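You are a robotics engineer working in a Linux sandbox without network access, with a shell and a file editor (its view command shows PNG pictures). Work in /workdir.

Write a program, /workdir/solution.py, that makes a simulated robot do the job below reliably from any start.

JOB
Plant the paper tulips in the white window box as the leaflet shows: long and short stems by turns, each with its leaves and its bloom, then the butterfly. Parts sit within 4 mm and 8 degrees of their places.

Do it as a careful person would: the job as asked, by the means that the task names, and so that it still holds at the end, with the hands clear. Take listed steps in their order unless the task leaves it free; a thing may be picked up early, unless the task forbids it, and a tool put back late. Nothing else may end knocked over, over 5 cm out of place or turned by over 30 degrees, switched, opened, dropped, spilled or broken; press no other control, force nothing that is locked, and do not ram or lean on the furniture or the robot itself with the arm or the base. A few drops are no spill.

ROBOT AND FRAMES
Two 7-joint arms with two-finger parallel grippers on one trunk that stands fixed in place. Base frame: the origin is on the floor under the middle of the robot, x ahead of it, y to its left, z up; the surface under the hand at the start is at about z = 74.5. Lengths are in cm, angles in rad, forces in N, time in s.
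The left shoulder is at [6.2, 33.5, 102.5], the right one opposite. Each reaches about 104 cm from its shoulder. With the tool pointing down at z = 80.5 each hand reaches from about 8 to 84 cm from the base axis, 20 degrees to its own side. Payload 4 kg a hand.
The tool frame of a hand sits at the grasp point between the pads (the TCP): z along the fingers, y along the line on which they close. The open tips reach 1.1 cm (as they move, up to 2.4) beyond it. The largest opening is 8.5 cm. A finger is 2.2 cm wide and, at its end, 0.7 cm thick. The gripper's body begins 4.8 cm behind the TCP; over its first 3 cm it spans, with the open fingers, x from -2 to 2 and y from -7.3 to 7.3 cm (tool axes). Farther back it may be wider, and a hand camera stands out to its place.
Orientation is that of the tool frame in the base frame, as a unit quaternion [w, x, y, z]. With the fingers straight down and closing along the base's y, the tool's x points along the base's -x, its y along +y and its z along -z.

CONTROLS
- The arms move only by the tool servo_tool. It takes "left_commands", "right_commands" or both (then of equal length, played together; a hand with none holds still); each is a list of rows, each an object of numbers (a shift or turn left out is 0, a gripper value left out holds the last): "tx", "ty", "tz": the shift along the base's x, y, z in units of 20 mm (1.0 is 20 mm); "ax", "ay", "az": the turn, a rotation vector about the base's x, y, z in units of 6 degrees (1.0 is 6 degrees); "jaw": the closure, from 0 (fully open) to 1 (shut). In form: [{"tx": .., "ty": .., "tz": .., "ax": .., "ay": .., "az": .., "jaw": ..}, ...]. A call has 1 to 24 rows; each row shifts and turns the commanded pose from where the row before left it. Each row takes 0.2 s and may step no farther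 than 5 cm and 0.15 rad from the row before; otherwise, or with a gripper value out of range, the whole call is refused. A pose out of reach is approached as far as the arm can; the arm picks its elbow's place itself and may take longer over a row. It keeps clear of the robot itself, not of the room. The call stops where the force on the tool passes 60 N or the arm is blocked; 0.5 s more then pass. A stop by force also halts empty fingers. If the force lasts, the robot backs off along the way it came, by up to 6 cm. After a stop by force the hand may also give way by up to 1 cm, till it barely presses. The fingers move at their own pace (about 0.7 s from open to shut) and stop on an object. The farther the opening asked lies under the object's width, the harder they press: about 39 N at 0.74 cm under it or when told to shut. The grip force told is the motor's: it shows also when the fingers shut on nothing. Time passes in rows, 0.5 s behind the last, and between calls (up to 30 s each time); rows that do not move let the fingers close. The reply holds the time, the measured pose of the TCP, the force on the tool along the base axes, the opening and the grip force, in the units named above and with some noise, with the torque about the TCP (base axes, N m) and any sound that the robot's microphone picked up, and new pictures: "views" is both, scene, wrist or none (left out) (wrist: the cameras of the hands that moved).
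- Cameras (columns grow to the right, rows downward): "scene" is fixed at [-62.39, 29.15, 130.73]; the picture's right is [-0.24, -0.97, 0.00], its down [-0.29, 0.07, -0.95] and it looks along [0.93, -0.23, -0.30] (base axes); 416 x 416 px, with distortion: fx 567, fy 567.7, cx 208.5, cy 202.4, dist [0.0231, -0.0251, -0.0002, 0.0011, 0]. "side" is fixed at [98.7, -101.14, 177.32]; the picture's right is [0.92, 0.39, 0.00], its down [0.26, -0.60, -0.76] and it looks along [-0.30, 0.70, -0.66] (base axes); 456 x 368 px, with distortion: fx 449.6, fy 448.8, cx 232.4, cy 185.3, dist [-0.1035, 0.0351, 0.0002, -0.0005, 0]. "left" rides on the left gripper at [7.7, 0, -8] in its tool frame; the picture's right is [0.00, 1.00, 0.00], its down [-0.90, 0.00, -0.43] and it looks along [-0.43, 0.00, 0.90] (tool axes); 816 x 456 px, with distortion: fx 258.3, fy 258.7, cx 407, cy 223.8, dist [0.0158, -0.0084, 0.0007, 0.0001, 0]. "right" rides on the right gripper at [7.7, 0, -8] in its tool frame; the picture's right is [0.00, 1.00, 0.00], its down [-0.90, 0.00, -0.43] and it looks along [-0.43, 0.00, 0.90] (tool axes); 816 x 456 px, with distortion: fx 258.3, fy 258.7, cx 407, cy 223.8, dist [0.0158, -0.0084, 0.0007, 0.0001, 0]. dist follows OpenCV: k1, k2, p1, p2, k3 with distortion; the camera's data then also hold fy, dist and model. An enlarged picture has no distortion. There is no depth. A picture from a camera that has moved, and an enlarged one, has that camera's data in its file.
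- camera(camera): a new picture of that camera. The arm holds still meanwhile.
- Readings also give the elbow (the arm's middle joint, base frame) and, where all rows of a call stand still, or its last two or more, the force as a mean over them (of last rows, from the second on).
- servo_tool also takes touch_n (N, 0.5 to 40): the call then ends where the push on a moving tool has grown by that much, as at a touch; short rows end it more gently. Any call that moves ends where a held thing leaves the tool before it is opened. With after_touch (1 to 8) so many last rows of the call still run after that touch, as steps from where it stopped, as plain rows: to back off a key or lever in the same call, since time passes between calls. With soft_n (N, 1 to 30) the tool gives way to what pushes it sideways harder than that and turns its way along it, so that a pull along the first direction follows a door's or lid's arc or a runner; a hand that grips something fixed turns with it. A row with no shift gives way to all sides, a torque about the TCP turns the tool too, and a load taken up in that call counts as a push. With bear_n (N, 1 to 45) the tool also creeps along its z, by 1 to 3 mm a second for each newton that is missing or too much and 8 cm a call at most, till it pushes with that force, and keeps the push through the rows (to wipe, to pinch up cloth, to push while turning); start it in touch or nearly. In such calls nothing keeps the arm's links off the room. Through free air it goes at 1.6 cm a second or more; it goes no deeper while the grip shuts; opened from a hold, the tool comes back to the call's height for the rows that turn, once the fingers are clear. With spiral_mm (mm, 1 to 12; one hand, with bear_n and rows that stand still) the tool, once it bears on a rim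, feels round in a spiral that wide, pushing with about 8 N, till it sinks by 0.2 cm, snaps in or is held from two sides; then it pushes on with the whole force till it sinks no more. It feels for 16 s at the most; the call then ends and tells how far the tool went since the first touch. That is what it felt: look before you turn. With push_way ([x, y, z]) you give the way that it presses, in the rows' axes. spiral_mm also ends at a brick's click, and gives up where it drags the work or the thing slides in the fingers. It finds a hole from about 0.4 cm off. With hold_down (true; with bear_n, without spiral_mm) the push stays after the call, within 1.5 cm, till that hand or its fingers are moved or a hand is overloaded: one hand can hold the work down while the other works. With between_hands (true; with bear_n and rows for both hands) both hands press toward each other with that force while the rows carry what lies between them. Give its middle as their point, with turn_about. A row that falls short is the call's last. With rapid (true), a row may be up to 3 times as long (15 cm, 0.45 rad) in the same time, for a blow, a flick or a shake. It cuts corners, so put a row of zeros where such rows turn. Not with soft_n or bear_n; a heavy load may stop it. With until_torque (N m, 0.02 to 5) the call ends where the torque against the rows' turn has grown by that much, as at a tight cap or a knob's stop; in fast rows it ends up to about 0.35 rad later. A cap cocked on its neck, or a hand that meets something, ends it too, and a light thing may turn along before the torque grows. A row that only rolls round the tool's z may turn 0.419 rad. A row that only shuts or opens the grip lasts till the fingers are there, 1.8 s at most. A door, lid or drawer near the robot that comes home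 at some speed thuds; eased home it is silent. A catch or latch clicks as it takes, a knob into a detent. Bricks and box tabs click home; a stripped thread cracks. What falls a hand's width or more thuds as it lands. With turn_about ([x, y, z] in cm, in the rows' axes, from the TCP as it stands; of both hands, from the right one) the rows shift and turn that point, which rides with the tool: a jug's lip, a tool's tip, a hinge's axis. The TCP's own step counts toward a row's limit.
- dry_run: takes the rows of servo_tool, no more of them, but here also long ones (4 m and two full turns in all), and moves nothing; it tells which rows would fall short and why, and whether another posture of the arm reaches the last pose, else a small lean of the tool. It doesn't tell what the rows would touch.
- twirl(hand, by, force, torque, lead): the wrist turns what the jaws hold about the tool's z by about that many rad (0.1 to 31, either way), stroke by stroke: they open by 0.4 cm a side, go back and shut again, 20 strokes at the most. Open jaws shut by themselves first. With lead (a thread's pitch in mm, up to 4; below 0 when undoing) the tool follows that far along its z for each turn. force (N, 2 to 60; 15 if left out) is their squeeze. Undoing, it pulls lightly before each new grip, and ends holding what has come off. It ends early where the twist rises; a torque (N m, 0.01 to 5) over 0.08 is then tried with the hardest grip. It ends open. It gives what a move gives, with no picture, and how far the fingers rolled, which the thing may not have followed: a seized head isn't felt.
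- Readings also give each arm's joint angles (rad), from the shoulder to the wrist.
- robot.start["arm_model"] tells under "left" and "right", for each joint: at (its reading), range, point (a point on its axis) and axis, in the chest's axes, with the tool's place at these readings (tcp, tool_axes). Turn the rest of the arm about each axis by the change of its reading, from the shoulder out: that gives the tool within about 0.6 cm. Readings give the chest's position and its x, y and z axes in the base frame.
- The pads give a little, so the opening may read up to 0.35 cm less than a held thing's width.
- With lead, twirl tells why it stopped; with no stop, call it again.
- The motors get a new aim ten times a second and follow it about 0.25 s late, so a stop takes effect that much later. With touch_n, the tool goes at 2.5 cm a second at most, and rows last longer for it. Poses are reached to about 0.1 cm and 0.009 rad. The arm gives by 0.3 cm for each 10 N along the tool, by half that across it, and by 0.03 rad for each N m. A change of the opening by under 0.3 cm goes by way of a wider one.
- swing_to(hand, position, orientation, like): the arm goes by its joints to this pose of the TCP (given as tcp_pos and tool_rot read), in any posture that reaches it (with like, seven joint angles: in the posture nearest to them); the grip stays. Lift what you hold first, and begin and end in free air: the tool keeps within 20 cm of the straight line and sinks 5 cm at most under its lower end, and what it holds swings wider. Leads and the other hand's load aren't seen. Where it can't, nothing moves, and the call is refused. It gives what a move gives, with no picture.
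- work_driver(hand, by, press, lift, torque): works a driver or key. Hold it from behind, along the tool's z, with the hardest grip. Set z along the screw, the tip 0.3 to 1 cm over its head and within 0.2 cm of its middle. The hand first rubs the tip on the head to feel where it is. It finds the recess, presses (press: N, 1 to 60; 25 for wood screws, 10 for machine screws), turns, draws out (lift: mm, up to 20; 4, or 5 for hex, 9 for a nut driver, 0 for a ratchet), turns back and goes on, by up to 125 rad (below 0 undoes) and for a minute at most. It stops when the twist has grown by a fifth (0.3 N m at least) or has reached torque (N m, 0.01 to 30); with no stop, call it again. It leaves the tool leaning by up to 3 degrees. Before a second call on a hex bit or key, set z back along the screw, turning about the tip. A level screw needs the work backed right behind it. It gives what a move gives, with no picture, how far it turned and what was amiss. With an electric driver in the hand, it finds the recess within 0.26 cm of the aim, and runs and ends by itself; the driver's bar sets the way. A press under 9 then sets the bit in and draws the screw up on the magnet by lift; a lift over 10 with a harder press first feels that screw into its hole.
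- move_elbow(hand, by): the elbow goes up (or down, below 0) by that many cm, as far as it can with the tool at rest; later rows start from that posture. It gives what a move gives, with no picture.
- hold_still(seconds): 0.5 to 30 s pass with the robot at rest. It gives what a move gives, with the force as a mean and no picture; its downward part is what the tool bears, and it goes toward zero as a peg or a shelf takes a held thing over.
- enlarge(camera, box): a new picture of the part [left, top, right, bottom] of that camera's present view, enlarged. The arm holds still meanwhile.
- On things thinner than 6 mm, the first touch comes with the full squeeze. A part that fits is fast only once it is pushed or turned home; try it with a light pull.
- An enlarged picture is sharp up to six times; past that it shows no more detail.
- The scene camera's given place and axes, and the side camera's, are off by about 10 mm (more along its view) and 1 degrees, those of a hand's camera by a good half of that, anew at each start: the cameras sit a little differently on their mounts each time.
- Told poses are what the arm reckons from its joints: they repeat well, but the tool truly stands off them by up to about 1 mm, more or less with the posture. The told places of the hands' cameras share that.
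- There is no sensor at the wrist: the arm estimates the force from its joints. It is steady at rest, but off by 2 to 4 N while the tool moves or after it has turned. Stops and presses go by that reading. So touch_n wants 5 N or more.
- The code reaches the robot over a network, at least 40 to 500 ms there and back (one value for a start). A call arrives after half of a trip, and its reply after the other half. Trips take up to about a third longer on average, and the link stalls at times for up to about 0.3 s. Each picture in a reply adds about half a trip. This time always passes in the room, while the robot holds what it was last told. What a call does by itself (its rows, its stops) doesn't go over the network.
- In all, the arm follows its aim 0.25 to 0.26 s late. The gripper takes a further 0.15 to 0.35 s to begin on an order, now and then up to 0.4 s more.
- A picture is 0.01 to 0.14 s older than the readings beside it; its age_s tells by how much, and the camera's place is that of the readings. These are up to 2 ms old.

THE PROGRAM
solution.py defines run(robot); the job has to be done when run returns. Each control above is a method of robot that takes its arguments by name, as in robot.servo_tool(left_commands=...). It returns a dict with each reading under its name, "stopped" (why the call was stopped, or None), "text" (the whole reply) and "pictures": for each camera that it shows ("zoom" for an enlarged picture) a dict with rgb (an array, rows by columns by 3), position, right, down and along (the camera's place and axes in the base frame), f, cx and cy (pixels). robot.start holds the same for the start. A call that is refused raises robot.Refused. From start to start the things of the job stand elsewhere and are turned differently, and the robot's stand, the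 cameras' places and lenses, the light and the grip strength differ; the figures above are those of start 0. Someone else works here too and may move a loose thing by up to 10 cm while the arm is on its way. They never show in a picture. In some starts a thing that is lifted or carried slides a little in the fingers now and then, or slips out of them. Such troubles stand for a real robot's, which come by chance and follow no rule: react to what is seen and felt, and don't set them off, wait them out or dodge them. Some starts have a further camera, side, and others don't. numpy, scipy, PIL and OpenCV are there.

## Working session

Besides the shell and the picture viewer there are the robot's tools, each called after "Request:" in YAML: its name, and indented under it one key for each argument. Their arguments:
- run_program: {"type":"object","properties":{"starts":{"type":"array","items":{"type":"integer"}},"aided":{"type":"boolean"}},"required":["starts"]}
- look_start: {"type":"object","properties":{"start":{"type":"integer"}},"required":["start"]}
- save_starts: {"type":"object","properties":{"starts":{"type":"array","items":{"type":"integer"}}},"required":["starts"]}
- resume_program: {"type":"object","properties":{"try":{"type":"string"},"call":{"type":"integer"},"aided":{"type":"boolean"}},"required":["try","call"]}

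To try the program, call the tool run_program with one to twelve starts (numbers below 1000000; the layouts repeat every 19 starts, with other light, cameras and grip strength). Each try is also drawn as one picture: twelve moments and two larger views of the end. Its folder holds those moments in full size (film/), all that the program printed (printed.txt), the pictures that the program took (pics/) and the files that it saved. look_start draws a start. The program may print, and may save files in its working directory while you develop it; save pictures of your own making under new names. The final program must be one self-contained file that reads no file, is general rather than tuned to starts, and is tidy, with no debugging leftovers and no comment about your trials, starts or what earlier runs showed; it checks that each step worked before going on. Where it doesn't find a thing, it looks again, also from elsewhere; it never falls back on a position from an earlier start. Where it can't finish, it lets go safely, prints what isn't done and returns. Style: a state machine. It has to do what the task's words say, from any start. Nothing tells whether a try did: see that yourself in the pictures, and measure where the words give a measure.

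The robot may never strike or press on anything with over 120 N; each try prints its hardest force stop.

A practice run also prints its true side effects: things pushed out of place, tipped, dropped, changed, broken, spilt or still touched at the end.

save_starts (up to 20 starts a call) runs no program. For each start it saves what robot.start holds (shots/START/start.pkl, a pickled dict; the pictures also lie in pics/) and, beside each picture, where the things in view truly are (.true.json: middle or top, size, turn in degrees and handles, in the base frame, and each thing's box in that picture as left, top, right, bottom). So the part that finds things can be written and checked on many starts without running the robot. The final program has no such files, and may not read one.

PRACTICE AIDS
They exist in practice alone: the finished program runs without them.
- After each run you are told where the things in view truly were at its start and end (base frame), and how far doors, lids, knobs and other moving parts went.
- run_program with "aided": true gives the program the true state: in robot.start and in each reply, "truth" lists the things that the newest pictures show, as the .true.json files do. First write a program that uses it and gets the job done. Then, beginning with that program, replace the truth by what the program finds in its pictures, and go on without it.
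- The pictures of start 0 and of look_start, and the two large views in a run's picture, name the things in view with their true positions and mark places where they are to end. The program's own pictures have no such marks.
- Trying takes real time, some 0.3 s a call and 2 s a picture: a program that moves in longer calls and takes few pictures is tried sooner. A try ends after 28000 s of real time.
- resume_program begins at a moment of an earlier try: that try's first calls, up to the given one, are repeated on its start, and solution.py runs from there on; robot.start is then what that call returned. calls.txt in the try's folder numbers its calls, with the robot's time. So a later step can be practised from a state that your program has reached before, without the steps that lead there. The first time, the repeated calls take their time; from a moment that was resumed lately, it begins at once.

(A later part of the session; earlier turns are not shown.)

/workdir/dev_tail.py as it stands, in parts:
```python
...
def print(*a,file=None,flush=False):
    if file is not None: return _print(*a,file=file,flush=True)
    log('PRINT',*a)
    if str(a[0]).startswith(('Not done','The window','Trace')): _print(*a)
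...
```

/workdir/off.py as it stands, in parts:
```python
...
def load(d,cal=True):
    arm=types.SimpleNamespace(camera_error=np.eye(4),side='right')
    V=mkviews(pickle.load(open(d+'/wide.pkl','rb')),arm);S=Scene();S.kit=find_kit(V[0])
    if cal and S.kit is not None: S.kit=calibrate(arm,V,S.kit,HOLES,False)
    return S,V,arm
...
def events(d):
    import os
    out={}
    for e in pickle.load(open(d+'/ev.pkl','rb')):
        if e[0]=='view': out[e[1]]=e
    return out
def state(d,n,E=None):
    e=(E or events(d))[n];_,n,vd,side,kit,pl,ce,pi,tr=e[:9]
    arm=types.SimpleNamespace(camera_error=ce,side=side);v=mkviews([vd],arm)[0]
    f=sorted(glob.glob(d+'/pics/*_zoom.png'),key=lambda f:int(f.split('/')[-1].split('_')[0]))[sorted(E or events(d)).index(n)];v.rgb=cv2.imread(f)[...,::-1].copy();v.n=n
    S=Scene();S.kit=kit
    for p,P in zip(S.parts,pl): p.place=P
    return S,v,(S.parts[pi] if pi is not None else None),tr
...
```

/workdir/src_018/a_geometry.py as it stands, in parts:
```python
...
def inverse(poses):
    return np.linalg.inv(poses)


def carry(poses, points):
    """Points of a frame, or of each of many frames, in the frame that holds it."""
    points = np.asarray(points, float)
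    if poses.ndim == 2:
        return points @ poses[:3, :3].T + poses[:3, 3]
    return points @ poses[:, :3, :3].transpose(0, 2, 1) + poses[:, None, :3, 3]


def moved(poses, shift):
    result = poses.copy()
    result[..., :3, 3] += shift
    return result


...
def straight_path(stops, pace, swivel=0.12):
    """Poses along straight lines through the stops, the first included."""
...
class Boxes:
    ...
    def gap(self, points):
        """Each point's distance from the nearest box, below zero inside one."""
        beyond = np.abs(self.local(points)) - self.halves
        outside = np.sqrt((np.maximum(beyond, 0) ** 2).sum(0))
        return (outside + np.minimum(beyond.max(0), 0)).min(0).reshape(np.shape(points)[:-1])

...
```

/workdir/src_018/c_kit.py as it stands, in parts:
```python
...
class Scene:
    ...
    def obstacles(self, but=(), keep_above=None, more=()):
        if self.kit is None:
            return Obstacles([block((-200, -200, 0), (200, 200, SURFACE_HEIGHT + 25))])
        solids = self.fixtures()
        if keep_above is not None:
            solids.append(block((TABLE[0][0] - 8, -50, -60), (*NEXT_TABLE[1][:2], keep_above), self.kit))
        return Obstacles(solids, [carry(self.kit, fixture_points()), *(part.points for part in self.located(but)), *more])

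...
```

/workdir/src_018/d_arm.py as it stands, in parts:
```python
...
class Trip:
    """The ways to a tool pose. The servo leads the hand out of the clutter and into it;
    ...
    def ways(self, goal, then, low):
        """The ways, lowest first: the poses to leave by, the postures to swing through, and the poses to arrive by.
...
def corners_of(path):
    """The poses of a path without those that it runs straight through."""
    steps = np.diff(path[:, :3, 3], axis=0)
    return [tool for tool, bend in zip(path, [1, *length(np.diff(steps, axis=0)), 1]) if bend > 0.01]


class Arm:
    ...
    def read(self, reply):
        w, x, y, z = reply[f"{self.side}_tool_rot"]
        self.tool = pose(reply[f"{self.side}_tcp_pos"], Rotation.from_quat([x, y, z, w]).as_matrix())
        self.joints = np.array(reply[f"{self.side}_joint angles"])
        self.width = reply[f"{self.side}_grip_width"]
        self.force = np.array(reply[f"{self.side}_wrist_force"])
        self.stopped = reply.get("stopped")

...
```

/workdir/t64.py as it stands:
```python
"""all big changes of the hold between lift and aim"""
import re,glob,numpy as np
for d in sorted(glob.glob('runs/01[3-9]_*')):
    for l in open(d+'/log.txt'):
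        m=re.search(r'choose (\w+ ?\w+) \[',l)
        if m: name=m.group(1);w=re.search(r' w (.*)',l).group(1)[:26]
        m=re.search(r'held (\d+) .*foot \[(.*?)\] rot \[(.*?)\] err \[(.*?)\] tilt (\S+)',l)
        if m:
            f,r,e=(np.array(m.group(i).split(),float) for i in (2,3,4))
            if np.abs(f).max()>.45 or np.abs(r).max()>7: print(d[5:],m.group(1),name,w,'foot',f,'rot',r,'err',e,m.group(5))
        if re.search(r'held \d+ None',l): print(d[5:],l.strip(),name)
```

```bash
cd /workdir; sed -i "s/01\[3-9\]/01[4-9]/; s/w=re.search(r' w (.\*)',l).group(1)\[:26\]/w=l.split(' w ')[-1][:26]/" t64.py; python t64.py | cut -c1-170; cat > t65.py <<'EOF'
exec(open('off.py').read())
d='runs/019_start20';E=events(d);ev=pickle.load(open(d+'/ev.pkl','rb'))
mv={e[1]:e for e in ev if e[0]=='move'}
S,v,p,tr=state(d,492,E);S2,v2,p2,_=state(d,495,E)
arm=types.SimpleNamespace(side='right',tool=v.tool,joints=np.array(mv[491][6]),width=3.53)
hold=inverse(v.tool)@p.place;load=carry(hold,p.shape.points);O=S.obstacles(but=[p])
trip=Trip(arm,O,3.53,load);goal=v2.tool
leave,sw,arrive=next(trip.ways(goal,[moved(goal,-3.3*Z)],True))
stops=corners_of(leave)+corners_of(arrive[::-1]);print(len(sw))
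for T in stops: print(carry(inverse(S.kit),(T@hold)[:3,3]))
path=straight_path(stops,1.0);print(np.c_[carry(inverse(S.kit),(path@hold)[:,:3,3]),[O.gap(carry(T,load)).min() for T in path]][-22:])
EOF
OMP_NUM_THREADS=1 python t65.py
```

```text
014_start0 81 long stem 1.0 tilt 14 az 98 
 foot [-0.01  0.06  0.72] rot [-0.1  2.5 -0.2] err [-0.11 -0.06 -0.7 ] 2.5/0
014_start14 88 long stem 1.0 tilt 0 az -33 
 foot [-0.04  0.03  0.58] rot [-0.2  2.2  0.1] err [-0.31 -0.13 -0.58] 2.1/0
014_start14 126 short stem 1.0 tilt 0 az 21 
 foot [-0.15 -0.01  0.52] rot [-0.1  1.8  0. ] err [-0.22 -0.21 -0.46] 1.8/0
014_start14 154 leaf pair 2.55 tilt 29 az -95 
 foot [ 0.1   0.3  -0.49] rot [-3.   3.9  4.7] err [0.03 0.03 0.07] 6.0/6
014_start14 219 leaf pair 2.55 tilt 29 az -16 
 foot [ 0.33  0.01 -0.48] rot [0.1 6.4 0.2] err [0.02 0.17 0.25] 6.4/1
014_start15 79 long stem 1.0 tilt 14 az 88 
 foot [0.13 0.03 0.55] rot [-0.4  2.3 -0.1] err [-0.06  0.01 -0.62] 2.4/0
014_start15 270 leaf pair 0.7 tilt 26 az 115 cpu 18
 foot [-0.49  0.3  -0.11] rot [-4.4 -4.6 -2. ] err [-0.14  0.12 -0.13] 6.4/8
014_start16 held 266 None leaf pair
014_start16 270 leaf pair 0.7 tilt 62 az 61 cpu 21
 foot [0.14 0.15 0.33] rot [-13.3   3.1  10.5] err [ 0.12  0.01 -0.05] 9.2/10
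014_start16 308 yellow bloom 3.55 tilt 29 az 23 
 foot [ 0.3   0.01 -0.44] rot [-0.2  7.5  0.2] err [-0.13  0.26  0.28] 7.4/0
014_start4 240 short stem 1.0 tilt 14 az 57 
 foot [ 0.14 -0.03  0.58] rot [-0.4  2.4 -0.1] err [-0.12  0.06 -0.52] 2.4/0
014_start4 367 leaf pair 2.55 tilt 54 az 117 
 foot [ 0.29  0.02 -0.18] rot [-0.6 15.9  0. ] err [ 0.18  0.74 -0.32] 16.0/0
014_start4 403 leaf pair 0.7 tilt 25 az 156 cpu 21
 foot [-0.43 -0.19 -0.42] rot [-7.4 -3.3  7.7] err [ 0.15 -0.01  0.48] 84.7/86
015_start10 297 leaf pair 0.7 tilt 33 az -25 cpu 26
 foot [ 0.2   0.61 -0.34] rot [ 6.2 -8.  -4.2] err [ 0.14 -0.03 -0.11] 114.3/107
015_start10 303 leaf pair 0.7 tilt 33 az -25 cpu 26
 foot [-1.09  0.66  0.74] rot [ 7.2  7.8 -3. ] err [ 0.16 -0.03 -0.9 ] 76.0/84
015_start12 41 long stem 1.0 tilt 15 az 107 cpu 5
 foot [-0.    0.01  0.75] rot [-0.1  2.1 -0. ] err [ 0.07 -0.18 -0.65] 2.2/0
015_start12 243 leaf pair 0.7 tilt 61 az 85 cpu 24
 foot [-0.    0.9   0.98] rot [-7.3 -0.9  2.2] err [ 0.05 -0.26 -0.05] 32.8/29
015_start13 held 229 None leaf pair
015_start13 238 leaf pair 0.7 tilt 62 az 62 cpu 54
 foot [ 0.22 -0.03  0.08] rot [-11.4   2.   10.8] err [-0.12 -0.04  0.02] 8.1/8
015_start4 62 long stem 1.0 tilt 15 az 91 
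 foot [-0.01  0.08  0.83] rot [-0.3  2.2 -0.1] err [-0.09 -0.01 -0.72] 2.2/0
015_start4 81 long stem 1.0 tilt 14 az 80 
 foot [ 0.08 -0.07  0.69] rot [-0.1  0.7  0.2] err [ 0.06  0.07 -0.58] 0.6/0
015_start4 held 193 None leaf pair
015_start4 held 201 None leaf pair
015_start4 held 202 None leaf pair
015_start4 held 208 None leaf pair
015_start4 held 209 None leaf pair
015_start8 290 leaf pair 0.7 tilt 33 az 31 cpu 27
 foot [ 0.28 -0.14 -0.2 ] rot [ -2.6 -11.3   0.7] err [-0.08  0.02 -0.37] 116.2/107
015_start8 294 leaf pair 0.7 tilt 33 az 31 cpu 27
 foot [-0.7  -0.1   0.45] rot [-0.7 11.2  0.4] err [-0.07 -0.14 -0.48] 74.1/75
015_start9 64 long stem 1.0 tilt 0 az 137 
 foot [-0.17  0.01  0.57] rot [ 0.4  1.6 -0. ] err [-0.23 -0.3  -0.5 ] 1.7/0
015_start9 84 long stem 1.0 tilt 15 az 83 
 foot [-0.02  0.06  0.88] rot [0.3 2.5 0. ] err [-0.03 -0.12 -0.8 ] 2.6/0
015_start9 105 short stem 1.0 tilt 0 az 120 
 foot [-0.15  0.14  0.48] rot [ 0.1  1.7 -0.2] err [-0.33 -0.14 -0.48] 1.7/0
015_start9 251 leaf pair 0.7 tilt 39 az 25 cpu 25
 foot [ 0.19 -0.44 -0.65] rot [ -6.2 -10.9   3. ] err [-0.32 -0.2  -0.09] 115.5/105
015_start9 258 leaf pair 0.7 tilt 39 az 25 cpu 25
 foot [-0.75 -0.38  0.88] rot [-2.7 14.4  2. ] err [-0.02 -0.2  -0.42] 72.0/75
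015_start9 283 leaf pair 0.7 tilt 27 az 111 cpu 29
 foot [-0.13  0.43 -0.05] rot [  5.9  -0.8 -11.7] err [ 0.02 -0.08  0.04] 82.2/82
016_start1 40 leaf pair 0.7 tilt 25 az 40 CLEAR cp foot [ 0.14 -1.13  0.18] rot [12.3  2.1 -0.8] err [-0.   -0.01  0.16] 12.0/12
016_start2 61 long stem 1.0 tilt 14 az 86 
 foot [ 0.01 -0.01  0.57] rot [-0.3  1.8 -0.2] err [-0.04  0.01 -0.64] 1.8/0
016_start2 124 short stem 1.0 tilt 15 az 37 
 foot [0.13 0.04 0.64] rot [-0.3  2.6 -0.2] err [-0.07 -0.   -0.54] 2.5/0
016_start5 83 long stem 1.0 tilt 15 az 83 
 foot [ 0.02 -0.02  0.77] rot [0.5 2.5 0.2] err [-0.15 -0.09 -0.69] 2.6/0
016_start5 577 leaf pair 0.7 tilt 41 az 117 cpu 20
 foot [-0.11  0.33  0.06] rot [ 3.9 -0.1 -8.5] err [-0.06  0.07  0.01] 82.2/83
016_start5 580 leaf pair 0.7 tilt 41 az 117 cpu 20
 foot [-0.1   0.39  0.06] rot [ 3.5 -0.8 -9. ] err [ 0.   -0.01 -0.05] 4.8/5
016_start5 704 leaf pair 2.55 tilt 55 az 90 CLEAR c foot [-0.04 -0.54 -0.25] rot [ 5.1 -1.4  4.7] err [ 0.04  0.01 -0.05] 6.9/7
016_start6 109 long stem 1.0 tilt 15 az 91 
 foot [-0.01  0.06  0.57] rot [0.1 2.  0. ] err [ 0.02 -0.11 -0.5 ] 2.5/0
016_start7 120 short stem 1.0 tilt 0 az -20 
 foot [-0.16  0.06  0.68] rot [ 0.   2.8 -0. ] err [-0.43 -0.12 -0.61] 2.7/0
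016_start7 294 leaf pair 2.55 tilt 41 az -3 
 foot [-0.06 -0.52 -0.14] rot [ 5.6  0.3 -1.5] err [ 0.07  0.03 -0.04] 5.2/6
016_start7 486 butterfly 0.8 tilt 72 az -1 
 foot [ 0.02  0.05 -0.15] rot [ 7.7 -0.3 -3.1] err [0.06 0.01 0.08] 0.1/0
017_start1 239 leaf pair 2.55 tilt 55 az 104 up 1.0 foot [-0.04  0.67 -0.24] rot [-5.2 -1.6 -6.7] err [-0.02 -0.07 -0.02] 8.7/9
017_start1 held 490 None red bloom
017_start1 held 491 None red bloom
017_start1 held 495 None red bloom
017_start1 held 496 None red bloom
017_start1 held 500 None red bloom
017_start1 held 501 None red bloom
017_start17 64 long stem 1.0 tilt 15 az 91 up 1.00  foot [-0.02  0.04  0.95] rot [0.1 2.8 0. ] err [-0.09 -0.2  -0.95] 2.8/0
017_start17 89 long stem 1.0 tilt 15 az 85 up 1.00  foot [ 0.03 -0.    0.66] rot [0.2 2.1 0.1] err [-0.03 -0.11 -0.63] 2.2/0
017_start17 381 pink bloom 3.55 tilt 44 az 38 up 1.00 foot [-2.38 -0.04  2.13] rot [ 0.8 -0.7 -0. ] err [-0.06 -0.04  0.19] 1.0/0
017_start18 171 short stem 1.0 tilt 0 az 37 up 1.00 
 foot [-0.24 -0.02  0.68] rot [0.4 2.2 0.1] err [-0.33 -0.29 -0.64] 2.3/0
017_start18 214 leaf pair 2.55 tilt 29 az -69 up 1.0 foot [ 0.27 -0.02 -0.47] rot [ 0.3  6.6 -0.1] err [0.03 0.04 0.22] 6.7/1
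017_start18 259 leaf pair 2.55 tilt 29 az 173 up 1.0 foot [ 0.14 -0.47 -0.33] rot [ 5.7  3.5 -4.7] err [ 0.04 -0.11  0.03] 8.3/6
017_start2 41 long stem 1.0 tilt 14 az 105 up 1.00 foot [0.01 0.05 0.61] rot [-0.3  1.8 -0.2] err [-0.04 -0.06 -0.61] 1.8/0
017_start2 83 long stem 1.0 tilt 14 az 93 up 1.00  foot [0.05 0.01 0.79] rot [-0.1  2.4 -0.2] err [-0.03 -0.04 -0.83] 2.4/0
017_start2 104 short stem 1.0 tilt 0 az -16 up 1.00  foot [-0.18  0.06  0.57] rot [-0.1  1.6 -0.2] err [ 0.05 -0.33 -0.55] 1.5/0
017_start2 122 short stem 1.0 tilt 15 az 40 up 1.00  foot [0.1  0.04 0.64] rot [-0.4  2.6 -0.2] err [-0.08  0.03 -0.59] 2.6/0
017_start2 687 leaf pair 0.7 tilt 61 az 128 CLEAR u foot [0.24 1.31 0.79] rot [-12.3   2.1   0.4] err [-0.07  0.36 -0.1 ] 29.2/28
017_start2 held 766 None leaf pair
017_start2 held 767 None leaf pair
017_start2 held 771 None leaf pair
017_start2 830 short stem 1.0 tilt 91 az 99 up 0.25  foot [-0.41 -0.03 -0.49] rot [ 0.7 -2.1  0.2] err [-0.63 -5.47  3.12] 72.6/65
017_start2 833 short stem 1.0 tilt 91 az 99 up 0.25  foot [-4.48 -0.11 -4.39] rot [  0.7 -32.1   0.5] err [-8.58  6.52  7.14] 32.1/10
017_start2 836 short stem 1.0 tilt 91 az 99 up 0.25  foot [-0.72  0.21 -1.49] rot [-0.2 -7.5 -0.9] err [-7.31  7.93  6.67] 7.7/10
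017_start2 864 short stem 1.0 tilt 91 az 99 up 0.25  foot [-0.05 -0.01 -0.67] rot [-0.3 -3.6  0. ] err [-6.93  8.29  6.7 ] 3.5/10
017_start2 held 946 None leaf pair
017_start2 held 947 None leaf pair
017_start2 held 951 None leaf pair
017_start2 held 952 None leaf pair
017_start3 132 short stem 1.0 tilt 0 az 7 up 1.00 
 foot [-0.22 -0.05  0.46] rot [0.3 1.5 0. ] err [-0.31 -0.23 -0.41] 1.7/0
017_start3 369 leaf pair 2.55 tilt 0 az 0 up 1.00 c foot [ 0.02 -0.49  0.05] rot [ 1.2 -0.1 13.5] err [-0.01  0.11  0.08] 1.2/0
017_start3 held 424 None leaf pair
017_start6 84 long stem 1.0 tilt 15 az 84 up 1.00  foot [-0.01  0.03  0.79] rot [0.4 2.4 0.2] err [ 0.11 -0.2  -0.71] 2.6/0
017_start6 541 purple bloom 3.55 tilt 44 az 109 up 1.0 foot [-2.36 -0.01  2.22] rot [ 0.3 -0.7  0.1] err [ 0.24 -0.25  0.12] 0.9/1
018_start14 81 long stem 1.0 tilt 0 az 146 up 1.00  foot [-0.11 -0.08  0.53] rot [-0.1  1.9  0.2] err [-0.43 -0.18 -0.6 ] 1.9/0
018_start14 103 short stem 1.0 tilt 0 az 47 up 1.00 
 foot [-0.12 -0.06  0.51] rot [-0.5  2.   0.2] err [-0.37 -0.16 -0.47] 2.0/0
018_start24 61 long stem 1.0 tilt 15 az 92 up 1.00  foot [0.1  0.01 0.8 ] rot [-0.   2.8  0.1] err [-0.09 -0.01 -0.72] 2.7/0
018_start24 81 long stem 1.0 tilt 15 az 83 up 1.00  foot [0.14 0.05 0.6 ] rot [-0.4  2.2 -0.2] err [ 0.01  0.02 -0.52] 2.1/0
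018_start24 311 red bloom 3.55 tilt 30 az 0 up 1.00  foot [ 0.34 -0.02 -0.5 ] rot [0.8 8.4 0.4] err [-0.1   0.17  0.23] 8.2/1
018_start26 293 leaf pair 2.55 tilt 54 az 86 up 1.00 foot [ 0.19 -0.01 -0.1 ] rot [-0.5  9.9 -0.7] err [ 0.38  0.19 -0.11] 9.9/0
018_start35 43 long stem 1.0 tilt 0 az -64 up 1.00  foot [-0.13  0.02  0.49] rot [ 0.   1.3 -0. ] err [-0.27 -0.2  -0.48] 1.2/0
019_start20 77 butterfly 0.8 tilt 34 az -22 CLEAR u foot [ 0.64 -0.11 -1.52] rot [ 0.5 13.7 -0.1] err [0.02 0.11 0.37] 97.5/93
019_start20 held 495 None orange bloom
019_start20 held 496 None orange bloom
019_start20 held 500 None orange bloom
019_start20 held 501 None orange bloom
019_start20 held 505 None orange bloom
019_start20 held 506 None orange bloom
019_start22 205 leaf pair 2.55 tilt 42 az 160 up 1.0 foot [-0.11 -0.69 -0.15] rot [ 5.7 -1.   5.8] err [ 0.11  0.03 -0.08] 8.2/8
019_start23 177 leaf pair 2.55 tilt 55 az 93 up 1.00 foot [-0.03  0.67 -0.16] rot [-4.9 -1.3 -7.7] err [ 0.05  0.04 -0.06] 9.1/9
019_start25 95 long stem 1.0 tilt 15 az 83 up 1.00  foot [0.02 0.01 0.67] rot [0.2 1.9 0. ] err [-0.2  -0.04 -0.57] 1.9/0
019_start27 301 leaf pair 0.7 tilt 26 az 162 up 0.06 foot [-0.34 -0.16 -0.55] rot [-3.7 -5.2  5.9] err [-0.29 -0.18  0.13] 88.4/87
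019_start27 304 leaf pair 0.7 tilt 26 az 162 up 0.06 foot [-0.51 -0.58 -0.35] rot [-2.7 -3.7  9.3] err [-0.24 -0.1  -0.21] 6.7/8
019_start28 82 long stem 1.0 tilt 15 az 84 up 1.00  foot [ 0.11 -0.06  0.66] rot [0.5 2.2 0.4] err [-0.02 -0.12 -0.59] 2.3/0
019_start28 172 leaf pair 2.55 tilt 41 az 47 up 1.00 foot [-0.12 -0.7  -0.15] rot [ 6.8 -2.   5.9] err [ 0.21 -0.09 -0.07] 9.0/10
019_start28 276 leaf pair 0.7 tilt 42 az 114 up 0.05 foot [-0.11  0.39  0.07] rot [ 3.1  0.4 -9. ] err [ 0.02 -0.04  0.01] 81.7/82
019_start28 279 leaf pair 0.7 tilt 42 az 114 up 0.05 foot [-0.14  0.51  0.12] rot [ 2.4 -0.3 -8.5] err [-0.01 -0.17  0.03] 5.0/5
019_start31 92 long stem 1.0 tilt 30 az 97 up 1.00  foot [-0.42  0.1   0.59] rot [-0.1  0.6 -0.1] err [ 0.03 -0.08 -0.67] 0.6/0
019_start31 255 leaf pair 0.7 tilt 61 az 85 up 1.00  foot [0.02 0.98 1.03] rot [-8.   0.7  2.4] err [-0.07  0.07 -0.15] 32.0/29
019_start32 224 leaf pair 0.7 tilt 62 az 60 up 1.00  foot [ 0.1  -0.22  0.05] rot [-9.9  1.9 10.3] err [-0.12 -0.08 -0.08] 7.3/10
019_start34 43 leaf pair 0.7 tilt 25 az 44 CLEAR up foot [-0.63 -0.26  1.4 ] rot [ 3.9 -2.6 -0.1] err [ 0.49 -0.61 -0.79] 4.8/12
019_start34 267 leaf pair 2.55 tilt 14 az -2 up 1.00 foot [-0.16  0.76  0.06] rot [-6.9  0.9 25.9] err [-0.01 -0.03  0.  ] 0.9/0
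0
[ 14.46 -18.3    2.11]
[ 15.38 -19.22   3.41]
[ 15.38 -19.22   6.01]
[22.12 -0.07 22.23]
[22.12 -0.07 18.33]
[[ 18.17 -11.62  12.02   6.41]
 [ 18.44 -10.9   12.62   5.91]
 [ 18.71 -10.19  13.22   5.59]
 [ 18.98  -9.48  13.82   5.48]
 [ 19.24  -8.78  14.42   5.02]
 [ 19.5   -8.09  15.02   4.51]
 [ 19.75  -7.4   15.62   4.22]
 [ 20.    -6.72  16.22   4.16]
 [ 20.24  -6.04  16.82   3.8 ]
 [ 20.48  -5.37  17.42   3.4 ]
 [ 20.71  -4.7   18.02   3.26]
 [ 20.93  -4.03  18.62   3.18]
 [ 21.15  -3.37  19.22   3.15]
 [ 21.36  -2.71  19.83   3.38]
 [ 21.56  -2.05  20.43   3.83]
 [ 21.75  -1.39  21.03   4.39]
 [ 21.94  -0.73  21.63   4.99]
 [ 22.12  -0.07  22.23   5.6 ]
 [ 22.12  -0.07  21.25   4.62]
 [ 22.12  -0.07  20.28   3.65]
 [ 22.12  -0.07  19.3    2.68]
 [ 22.12  -0.07  18.33   1.71]]
```

```bash
cd /workdir && wc -l src/* && cat src/a_geometry* src/b_robot* src/c_kit*
```

```text
   141 src/a_geometry.py
   139 src/b_robot.py
   273 src/c_kit.py
   286 src/d_arm.py
   112 src/e_view.py
   113 src/f_box.py
   364 src/g_fit.py
   414 src/h_plan.py
   141 src/i_watch.py
   473 src/j_job.py
  2456 total
"""Plants the paper tulips in the window box as the leaflet shows.

A state machine finds the box, calibrates the hand camera on its holes and locates every part
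by fitting its shape to the pictures. It then fetches, checks and seats one part after another.
Lengths are in cm and poses are 4 x 4 matrices in the base frame, unless a name says otherwise.
"""
from collections import Counter
from dataclasses import dataclass, field, replace
from functools import cached_property, lru_cache
from heapq import heappop, heappush
from itertools import chain, combinations, islice, product

import cv2
import numpy as np
from scipy import ndimage
from scipy.optimize import least_squares
from scipy.spatial import ConvexHull, cKDTree
from scipy.spatial.transform import Rotation

# ---------------------------------------------------------------------------------------------
# Geometry

X, Y, Z = np.eye(3)
SIGNS = np.array(list(product((-1, 1), repeat=3)))


def length(vectors):
    return np.linalg.norm(vectors, axis=-1)


def unit(vectors):
    vectors = np.asarray(vectors, float)
    return vectors / np.maximum(length(vectors), 1e-9)[..., None]


def pose(position=(0, 0, 0), axes=np.eye(3)):
    result = np.eye(4)
    result[:3, :3], result[:3, 3] = axes, position
    return result


def turn(axis, degrees):
    return pose(axes=Rotation.from_rotvec(np.radians(degrees) * np.asarray(axis)).as_matrix())


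def frame(position, y, z):
    """The pose with this z axis and the y axis nearest to y."""
    z = unit(z)
    x = unit(np.cross(y, z))
    return pose(position, np.column_stack([x, np.cross(z, x), z]))


def inverse(poses):
    return np.linalg.inv(poses)


def carry(poses, points):
    """Points of a frame, or of each of many frames, in the frame that holds it."""
    points = np.asarray(points, float)
    if poses.ndim == 2:
        return points @ poses[:3, :3].T + poses[:3, 3]
    return points @ poses[:, :3, :3].transpose(0, 2, 1) + poses[:, None, :3, 3]


def moved(poses, shift):
    result = poses.copy()
    result[..., :3, 3] += shift
    return result


def backed(poses, distance):
    """Tool poses drawn back along the fingers."""
    return moved(poses, -distance * poses[..., :3, 2])


def rotation_between(start, end):
    return Rotation.from_matrix(end[:3, :3] @ start[:3, :3].T).as_rotvec()


def angle_between(first, second):
    trace = (first[..., :3, :3] * second[..., :3, :3]).sum((-1, -2))
    return np.degrees(np.arccos(np.clip((trace - 1) / 2, -1, 1)))


def twisted(start, step, about):
    """A pose after a small shift (step[:3]) and a turn (step[3:]) about a point."""
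    axes = Rotation.from_rotvec(step[3:]).as_matrix()
    return pose(about + step[:3] - axes @ about, axes) @ start


def straight_path(stops, pace, swivel=0.12):
    """Poses along straight lines through the stops, the first included."""
    path = [stops[0]]
    for start, end in zip(stops, stops[1:]):
        step = np.r_[end[:3, 3] - start[:3, 3], rotation_between(start, end)]
        count = int(max(1, np.ceil(length(step[:3]) / pace), np.ceil(length(step[3:]) / swivel)))
        path += [twisted(start, step * (i + 1) / count, start[:3, 3]) for i in range(count)]


def line(start, end, spacing):
    count = int(np.ceil(length(np.subtract(end, start)) / spacing)) + 1
    return np.linspace(start, end, max(count, 2))


def block(low, high, within=np.eye(4)):
    """A box, as its pose and half sizes, from two opposite corners in a frame."""
    low, high = np.array(low, float), np.array(high, float)
    return within @ pose((low + high) / 2), np.abs(high - low) / 2


class Boxes:
    """A set of solid boxes."""

    def __init__(self, blocks):
        self.blocks = list(blocks)
        frames = inverse(np.array([place for place, _ in self.blocks]))
        self.axes = frames[:, :3, :3].transpose(1, 0, 2).reshape(-1, 3).astype(np.float32)
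        self.origins = frames[:, :3, 3].T.reshape(-1, 1).astype(np.float32)
        self.halves = np.array([half for _, half in self.blocks], np.float32).T[:, :, None]
        self.corners = np.vstack([carry(place, SIGNS * half) for place, half in self.blocks])

    def local(self, points):
        flat = np.asarray(points, np.float32).reshape(-1, 3)
        return (self.axes @ flat.T + self.origins).reshape(3, len(self.blocks), len(flat))

    def gap(self, points):
        """Each point's distance from the nearest box, below zero inside one."""
        beyond = np.abs(self.local(points)) - self.halves
        outside = np.sqrt((np.maximum(beyond, 0) ** 2).sum(0))
        return (outside + np.minimum(beyond.max(0), 0)).min(0).reshape(np.shape(points)[:-1])

    def hide(self, eye, points, spare=0.4):
        """Whether a box lies between the eye and each point."""
        start = self.local(eye)
        way = self.local(points) - start + 1e-6
        first, second = (-self.halves - start) / way, (self.halves - start) / way
        enter, leave = np.minimum(first, second).max(0), np.maximum(first, second).min(0)
        return ((enter < leave) & (enter > 0) & (enter < 1 - spare / length(points - eye))).any(0)


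# ---------------------------------------------------------------------------------------------
# The robot's build

UPPER_ARM, FOREARM, HAND_LENGTH = 42.08, 31.44, 30.95
SHOULDERS = {"right": np.array([6, -33, 102.48]), "left": np.array([6, 33, 102.48])}
JOINT_SENSE = {"right": np.array([1, 1, -1, 1, -1, 1, -1]), "left": np.array([-1, 1, 1, 1, 1, 1, 1])}
JOINT_LOW = np.array([-3.054, -2.199, -3.054, 0.035, -3.054, -2.042, -3.054])
JOINT_HIGH = np.array([3.054, 2.199, 3.054, 2.53, 3.054, 2.042, 3.054])
ELBOW_SWIVELS = np.radians(np.arange(-60, 61, 15))
ARM_RADIUS = 5.5
FULL_OPENING = 8.52
PAD_LENGTH, PAD_WIDTH = 3.75, 2.2
CAMERA_MOUNT = frame((7.7, 0, -8), (-0.9026, 0, -0.4305), (-0.4305, 0, 0.9026))


def tip_reach(opening):
    """How far the finger tips reach beyond the TCP at this opening."""
    return np.sqrt(5.75 ** 2 - (opening / 2 - 0.56) ** 2) - 3.3


@lru_cache(maxsize=None)
def hand_shape(opening):
    """The hand as boxes in the tool frame. The first two are the pads."""
    inner, tip = opening / 2, tip_reach(opening)
    crank = 0.8 * (1 - opening / FULL_OPENING)
    rocker = (3.06 + 3.17 * np.cos(crank - 0.12), -8.35 + 3.17 * np.sin(crank - 0.12))
    knuckle = (inner + 2.56, tip - 5.1)

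    def link(start, end, half_width, half_thickness):
        start, end = np.r_[0, start], np.r_[0, end]
        half = np.array([half_width, half_thickness, length(end - start) / 2 + 0.4])
        return frame((start + end) / 2, np.cross(end - start, X), end - start), half

    finger = [
        block((-1.1, inner, tip - PAD_LENGTH), (1.1, inner + 0.75, tip)),
        block((-0.8, inner + 0.7, tip - 4.4), (0.8, inner + 1.45, tip - 1.3)),
        link((inner + 0.8, tip - 4.45), knuckle, 1.35, 0.55),
        link(knuckle, rocker, 1.35, 0.55),
        link((inner + 0.76, tip - 4.45), (1.32, -7.75), 1.95, 0.55),
    ]
    both = [(side @ place, half) for place, half in finger for side in (np.eye(4), turn(Z, 180))]
    return Boxes(both + [
        block((-2, -2.4, -7), (2, 2.4, -4.6)),
        block((-2, -6.0, -9.6), (2, 6.0, -6.2)),
        block((-3.8, -4.3, -14), (3.8, 4.3, -7.8)),
        block((6.2, -1.4, -12), (9.8, 1.4, -6.6)),
        block((-4.7, -4.8, -19), (9.2, 4.8, -11.8)),
        block((-5.9, -2.5, -14.5), (0, 2.5, -10.6)),
        block((-4.6, -4.6, -HAND_LENGTH - 3), (4.6, 4.6, -14)),
    ])


def arm_frames(side, joints):
    """The tool's pose, and each joint's axis and a point on it."""
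    axes, place = np.eye(3), SHOULDERS[side]
    joint_axes, joint_points = np.empty((7, 3)), np.empty((7, 3))
    hand = 1 if side == "right" else -1
    links = ((0, 0), (-1.18, 0), (0, UPPER_ARM), (1.28, 0), (0, FOREARM), (0, 0), (0, HAND_LENGTH))
    for i, (aside, onward) in enumerate(links):
        angle = joints[i] * JOINT_SENSE[side][i]
        c, s = np.cos(angle), np.sin(angle)
        joint_axes[i], joint_points[i] = axes[:, 2 - i % 2] * JOINT_SENSE[side][i], place
        axes = axes @ ([[c, 0, s], [0, 1, 0], [-s, 0, c]] if i % 2 else [[c, -s, 0], [s, c, 0], [0, 0, 1]])
        place = place + axes @ (0, hand * aside, onward)
    return pose(place, axes * (-1, -1, 1)), joint_axes, joint_points


def joint_room(joints):
    return np.minimum(joints - JOINT_LOW, JOINT_HIGH - joints)


def joint_strain(joints):
    """How awkward a posture is."""
    near_limit = (np.maximum(0.45 - joint_room(joints), 0) ** 2).sum(-1)
    return 8 * near_limit + (joints ** 2 * (0.12, 0, 0.12, 0, 0.1, 0, 0.06)).sum(-1)


def all_postures(side, tools):
    """Joint angles, their cost and the elbow's place, by tool pose, branch of the wrist and swivel of the elbow."""
    def dot(a, b):
        return (a * b).sum(-1)

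    def spin(angle, a, b):
        return np.cos(angle)[..., None] * a + np.sin(angle)[..., None] * b

    wrist = (backed(tools, HAND_LENGTH)[:, :3, 3] - SHOULDERS[side])[:, None]
    span, way = length(wrist), unit(wrist)
    along = (UPPER_ARM ** 2 - FOREARM ** 2 + span ** 2) / (2 * span)
    across = np.sqrt(np.maximum(UPPER_ARM ** 2 - along ** 2, 0))
    up = unit(Z - way * way[..., 2:])
    elbow = way * along[..., None] + across[..., None] * spin(ELBOW_SWIVELS, up, np.cross(way, up))
    upper, fore = unit(elbow), unit(wrist - elbow)
    q1, q2 = np.arctan2(upper[..., 1], upper[..., 0]), np.arccos(upper[..., 2])
    y2 = spin(q1, Y, -X)
    x2 = np.cross(y2, upper)
    q3, q4 = np.arctan2(dot(fore, y2), dot(fore, x2)), np.arccos(np.clip(dot(fore, upper), -1, 1))
    y4 = spin(q3, y2, -x2)
    tool_x, tool_y, tool_z = (tools[:, None, :3, i] for i in range(3))
    q5 = np.arctan2(dot(tool_z, y4), dot(tool_z, np.cross(y4, fore)))
    q6 = np.arccos(np.clip(dot(tool_z, fore), -1, 1))
    q7 = np.arctan2(-dot(tool_y, fore), dot(tool_x, fore))
    back = np.abs(q1) + np.abs(q3) > np.pi
    shoulder = [q1 + np.pi * back, np.where(back, -q2, q2), q3 + np.pi * back, q4]
    branches = [np.stack(shoulder + hand, -1) for hand in ([q5, q6, q7], [q5 + np.pi, -q6, q7 + np.pi])]
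    joints = ((np.stack(branches, 1) + np.pi) % (2 * np.pi) - np.pi) * JOINT_SENSE[side]
    cost = np.where(joint_room(joints).min(-1) > 0.1, joint_strain(joints) + ELBOW_SWIVELS ** 2, np.inf)
    by_other_arm = wrist[:, 0, 1] * np.sign(SHOULDERS[side][1]) < -62
    cost[(span[:, 0] > UPPER_ARM + FOREARM - 0.3) | (wrist[:, 0, 0] < 12) | by_other_arm] = np.inf
    return joints, cost, elbow + SHOULDERS[side]


def best_postures(side, tools):
    """The cost of the best posture for each tool pose, and its elbow's place."""
    _, cost, elbows = all_postures(side, tools)
    return cost.min((1, 2)), elbows[np.arange(len(tools)), cost.min(1).argmin(1)]


def follow(side, joints, path):
    """Joint angles and elbow places as the servo follows a path, as far as it can."""
    track, elbows = [], []
    least_room = np.minimum(joint_room(joints) - 0.03, 0.06)
    joints = np.maximum(joints, JOINT_LOW + (0, 0, 0, 0.15, 0, 0, 0))
    for goal in path:
        before = joints
        for _ in range(12):
            tool, axes, points = arm_frames(side, joints)
            error = np.r_[(goal[:3, 3] - tool[:3, 3]) / 100, rotation_between(tool, goal)]
            if length(error * (5, 5, 5, 1, 1, 1)) < (0.003 if track else 0.02):
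                break
            jacobian = np.vstack([np.cross(axes, tool[:3, 3] - points).T / 100, axes.T])
            step = jacobian.T @ np.linalg.solve(jacobian @ jacobian.T + 1e-5 * np.eye(6), error)
            joints = joints + step / max(1, np.abs(step).max() / 0.2)
        else:
            break
        if np.abs(joints - before).max() > 0.6 or (joint_room(joints) < least_room).any():
            break
        track.append(joints)
        elbows.append(points[3])
    return np.reshape(track, (-1, 7)), np.reshape(elbows, (-1, 3))
# ---------------------------------------------------------------------------------------------
# The kit. Its frame lies on the mat under hole 1, with x along the row and y toward the leaflet.

SURFACE_HEIGHT = 74.5
MAT_THICKNESS = 0.9
SOIL_LEVEL, HOLE_DEPTH, SOCKET_DEPTH = 4.5, 3.5, 2.0
HOLES = np.array([(x, 0, SOIL_LEVEL) for x in (0, 5.5, 11, 16.5, 22, 27.7)])
RACK_LEVEL = 2.65
RACK_HOLES = np.array([(-14, y, RACK_LEVEL) for y in np.arange(-16.5, 9, 5)])
PEGS = [(x, -15) for x in np.arange(-0.5, 28, 7)] + [(40.8, y) for y in np.arange(-17, 10, 6.5)]
MAT = ((-23.3, -22.3, -MAT_THICKNESS), (49.6, 31, 0))
WINDOW_BOX = ((-3.5, -3.5, 0), (30.8, 3.5, SOIL_LEVEL + 0.1))
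RACK = ((-15.5, -18.7, 0), (-12.5, 10.7, RACK_LEVEL))
TABLE = ((-24.8, -23.8, -40), (52.2, 34, -MAT_THICKNESS))
NEXT_TABLE = ((52.2, -44, -40), (140, 34, -2.9))
CHEST = ((-20, -47, 0), (17, 47, 74.5))
WALL = ((-200, 34, -75), (200, 80, 150))
CLOTH = (((57.3, 1.5, -3), (80, 16, 7)), ((60, -5, -3), (80, 1.5, 5)))
LEAFLET_FOOT = ((-7.2, 11.2, 0), (34.6, 30.8, 0.25))
LEAFLET_LEAN = pose((0, 11, 0)) @ turn(X, -30)
LEAFLET = (((-7.2, 0, 0), (34.6, 0.7, 30.5)), ((1.0, 0, 0), (26.4, 12, 30.5)))
BLOOM_ORDER = ("red", "yellow", "pink", "purple", "orange")


class Shape:
    """A kind of part: its convex pieces, the turns that leave it as it was, a point in its thick,
    and the ways that point down when it rests on a table."""

    def __init__(self, pieces, symmetries, core, downs):
        self.pieces = [np.array(piece, float) for piece in pieces]
        self.symmetries, self.core = np.array(symmetries), np.array(core)
        self.rests = [inverse(frame((0, 0, 0), X + 2 * Y, -np.array(down))) for down in downs]
        self.corners = np.vstack(self.pieces)
        self.skin = self.sample(0.2)
        self.points = self.thin_out(np.vstack([self.corners, self.skin]), 0.55)
        self.middle = self.skin.mean(0)
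        self.radius = length(self.corners - self.middle).max()

    def sample(self, spacing):
        points = []
        for piece in self.pieces:
            for a, b, c in piece[ConvexHull(piece).simplices]:
                points += [line(a, end, spacing) for end in line(b, c, spacing)]
        return self.thin_out(np.vstack(points), spacing)

    @staticmethod
    def thin_out(points, spacing):
        """Some of the points, earlier ones by choice, with none of the rest farther than the spacing."""
        kept, tree = np.ones(len(points), bool), cKDTree(points)
        for i, point in enumerate(points):
            if kept[i]:
                kept[tree.query_ball_point(point, spacing)] = False
                kept[i] = True
        return points[kept]

    def distance(self, first, second):
        """How far the shape's corners are apart at two places, at most, with its symmetries allowed for."""
        return length(carry(first @ self.symmetries, self.corners) - carry(second, self.corners)).max(1).min()

    def most_like(self, place, other):
        """Of the poses that put the shape at this place, the one that is turned most like the other."""
        alike = place @ self.symmetries
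        return alike[angle_between(alike, other).argmin()]


def turns_about_z(count):
    return [turn(Z, 360 * i / count) for i in range(count)]


def round_piece(*rings):
    angles = np.radians(np.arange(0, 360, 22.5))
    return [(r * np.cos(a), r * np.sin(a), z) for r, z in rings for a in angles]


def square_piece(*rings):
    return [(x * half, y * half, z) for half, z in rings for x in (-1, 1) for y in (-1, 1)]


def stem_shape(size):
    rod = round_piece((0.33, 0), (0.5, 0.4), (0.5, size - 0.4), (0.33, size))
    ends = (np.eye(4), pose((0, 0, size)) @ turn(X, 180))
    return Shape([rod], [end @ spin for end in ends for spin in turns_about_z(24)], (0, 0, size / 2), [-Z, X])


def leaf_shape():
    half = np.array([(0, 3.41, 7.0), (1.3, 1.67, 4.43), (1.03, 1.03, 2.4), (0, 0.92, 0.86)])
    half = np.vstack([half, half + (0, 0.08, -0.03)])
    blades = [half * (x, y, 1) for x in (-1, 1) for y in (-1, 1)]
    sleeve = square_piece((0.88, 0), (1.03, 2.8))
    return Shape([sleeve] + blades, turns_about_z(2), (0, 0, 1.5), [-Z, (1, 0, -0.1), (0, 0.94, -0.35)])


def bloom_shape():
    body = square_piece((0.85, 0), (1.65, 1.15), (1.65, 2.25), (1.55, 3.03))
    bud = square_piece((0.9, 3.03)) + [(0, 0, 4.73)]
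    petal = [(1.85, 0, 5.0), (1.55, 1.55, 3.03), (1.55, -1.55, 3.03), (1.65, 0, 2.25), (1.1, 0, 3.03)]
    petals = [carry(spin, petal) for spin in turns_about_z(4)]
    return Shape([body, bud] + petals, turns_about_z(4), (0, 0, 2.2), [-Z, (1, 0, -0.05), Z])


def butterfly_shape():
    stick = round_piece((0.24, 0), (0.4, 0.4), (0.4, 9.85))
    upper = np.array([(0.2, 0.55, 10.32), (2.49, 1.18, 11.77), (2.19, 1.13, 9.6), (0.2, 0.55, 9.3)])
    lower = np.array([(0.2, 0.55, 9.15), (1.8, 1.02, 9.4), (1.89, 1.05, 8.0), (0.71, 0.7, 7.42)])
    wings = [np.vstack([wing, wing + (0, 0.14, 0)]) * (x, 1, 1) for wing in (upper, lower) for x in (-1, 1)]
    return Shape([stick] + wings, [np.eye(4)], (0, 0.8, 9.7), [-Z, (0, 0.99, -0.1), (0.55, -0.83, 0), (-0.55, -0.83, 0)])


LONG_STEM, SHORT_STEM = stem_shape(16), stem_shape(13)
LEAF, BLOOM, BUTTERFLY = leaf_shape(), bloom_shape(), butterfly_shape()
STEMS = (LONG_STEM, SHORT_STEM)
RODS = (*STEMS, BUTTERFLY)


@dataclass(eq=False)
class Part:
    """One loose part: its place (None when that is unknown), the sights that bear it out,
    and the viewpoints from which this place has been doubted."""
    name: str
    shape: Shape
    colour: str
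    place: np.ndarray = None
    sights: list = field(default_factory=list)
    doubted: bool = False
    alarms: list = field(default_factory=list)

    @property
    def leeway(self):
        """How far off its outline may seem, which grows with each false alarm."""
        return 0.1 * min(len(self.alarms), 3)

    @property
    def middle(self):
        return carry(self.place, self.shape.middle)

    @property
    def points(self):
        return carry(self.place, self.shape.points)

    def doubt(self, view):
        """Doubts the place on account of a view, unless a view from there has raised a false alarm before."""
        if all(length(view.eye - eye) > 4 for eye in self.alarms):
            self.doubted = True
            self.alarms.append(view.eye)

    def keep(self, sight):
        """Adds a sight, and beyond six drops the one that tells least."""
        self.sights.append(sight)
        if len(self.sights) > 6:
            rays = np.array([sight.view.eye - self.middle for sight in self.sights])
            apart = length(unit(rays)[:, None] - unit(rays)) + 9 * np.eye(len(rays))
            del self.sights[(apart.min(1) / length(rays))[:-1].argmin()]


def kit_parts():
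    parts = [Part("long stem", LONG_STEM, "green") for _ in range(3)]
    parts += [Part("short stem", SHORT_STEM, "green") for _ in range(2)]
    parts += [Part("leaf pair", LEAF, "green") for _ in range(5)]
    parts += [Part(f"{colour} bloom", BLOOM, colour) for colour in BLOOM_ORDER]
    return parts + [Part("butterfly", BUTTERFLY, "blue")]


@lru_cache(maxsize=None)
def fixture_points():
    """The kit's thin and sharp fixtures as points: pegs, upper edges, and the leaflet's free sides."""
    points = [line((x, y, 0.3), (x, y, 1.8), 0.8) + 0.3 * SIGNS[i] * (1, 1, 0) for x, y in PEGS for i in (0, 2, 4, 6)]
    for low, high in (WINDOW_BOX, RACK):
        ring = [(low[0], low[1]), (high[0], low[1]), (high[0], high[1]), (low[0], high[1])]
        points += [line((*a, high[2]), (*b, high[2]), 1.0) for a, b in zip(ring, ring[1:] + ring[:1])]
    (left, _, _), (right, thickness, top) = LEAFLET[0]
    sheet = [line((left, 0, top), (right, 0, top), 1.5)]
    sheet += [line((x, thickness / 2, 0), (x, thickness / 2, top), 0.6) for x in (left, right)]
    sheet += [line((x, 0, 0), (x, 0, top), 2.0) for inset in (1.5, 3.5, 6) for x in (left + inset, right - inset)]
    return np.vstack([*points, carry(LEAFLET_LEAN, np.vstack(sheet))])


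class Obstacles:
    """What a hand has to keep clear of: solid boxes and clouds of points."""

    def __init__(self, blocks, points=()):
        self.solids = Boxes(blocks)
        self.points = np.vstack([np.full((1, 3), 1e3), *points]).astype(np.float32)
        self.tree = cKDTree(self.points)

    def gap(self, points):
        return np.minimum(self.solids.gap(points), self.tree.query(points, distance_upper_bound=9)[0])

    def hand_gap(self, tools, opening, load=None):
        """The least gap round the hand at each tool pose. A load is given by points in the tool frame.

        The finger tips may come closer to a solid than the rest, so their gap counts fourfold."""
        hand = hand_shape(round(float(opening), 1))
        probes = hand.corners
        if load is not None:
            probes = np.vstack([probes, load])
            hand = Boxes(hand.blocks + [bounding_block(load)])
        weights = np.where(np.arange(len(probes)) < 4 * len(SIGNS), 4, 1)
        gaps = np.empty(len(tools))
        for some in np.array_split(np.arange(len(tools)), len(tools) // 200 + 1):
            gaps[some] = (self.solids.gap(carry(tools[some], probes)) * weights).min(1)
            some = some[gaps[some] > -2]
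            gaps[some] = np.minimum(gaps[some], cloud_gap(hand, tools[some], self.points))
        return gaps

    def arm_gap(self, tools, elbows):
        wrists = backed(tools, HAND_LENGTH)[:, None, :3, 3]
        probes = wrists + np.linspace(0, 1, 6)[:, None] * (elbows[:, None] - wrists)
        return self.gap(probes).min(1) - ARM_RADIUS


def bounding_block(points):
    middle = points.mean(0)
    within = pose(middle, np.linalg.svd(points - middle, full_matrices=False)[2].T)
    local = carry(inverse(within), points)
    return block(local.min(0), local.max(0), within)


def cloud_gap(boxes, tools, points, enough=3.0):
    """The least gap between boxes that ride on the tool and a cloud of points, for each tool pose."""
    local = carry(inverse(tools).astype(np.float32), points)
    near = ((local > boxes.corners.min(0) - enough) & (local < boxes.corners.max(0) + enough)).all(-1)
    gaps = np.full(near.shape, enough, np.float32)
    gaps[near] = boxes.gap(local[near])
    return np.minimum(gaps.min(1), enough)


class Scene:
    """What is known of the table."""

    def __init__(self):
        self.kit = None
        self.parts = kit_parts()

    def located(self, but=()):
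        return [part for part in self.parts if part.place is not None and part not in but]

    def missing(self):
        return [part for part in self.parts if part.place is None]

    def fixtures(self):
        """The fixed things as boxes, the low ones first."""
        level = (MAT, LEAFLET_FOOT, NEXT_TABLE, TABLE, WINDOW_BOX, RACK, WALL, *CLOTH)
        solids = [block(*corners, self.kit) for corners in level]
        return solids + [block(*corners, self.kit @ LEAFLET_LEAN) for corners in LEAFLET] + [block(*CHEST)]

    def screens(self):
        """The fixed things that can hide a part."""
        return Boxes(self.fixtures()[3:])

    def obstacles(self, but=(), keep_above=None, more=()):
        if self.kit is None:
            return Obstacles([block((-200, -200, 0), (200, 200, SURFACE_HEIGHT + 25))])
        solids = self.fixtures()
        if keep_above is not None:
            solids.append(block((TABLE[0][0] - 8, -50, -60), (*NEXT_TABLE[1][:2], keep_above), self.kit))
        return Obstacles(solids, [carry(self.kit, fixture_points()), *(part.points for part in self.located(but)), *more])

    def mouth(self, part, place):
        """The upper end of the hole or stem that a part at this place is in or on, or None."""
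        ends = list(carry(self.kit, np.vstack([HOLES, RACK_HOLES])))
        if part.shape not in RODS:
            ends = [carry(stem.place, 2 * stem.shape.core) for stem in self.located() if stem.shape in STEMS]
        ends = [end for end in ends if length((end - place[:3, 3])[:2]) < 0.9 and end[2] > place[2, 3] > self.kit[2, 3] - 0.5]
        return ends[0] if ends and place[2, 2] > 0.95 else None

    def threaded(self, part, place):
        """The place made true to the box's hole, for a part that the hole or its stem guides; else as it is."""
        mouth = self.mouth(part, place)
        if mouth is None or place[2, 2] < 0.99 or mouth[2] < max(place[2, 3] + 1.2, self.kit[2, 3] + SOIL_LEVEL - 0.5):
            return place
        return frame((*mouth[:2], place[2, 3]), place[:3, 1], Z)
```

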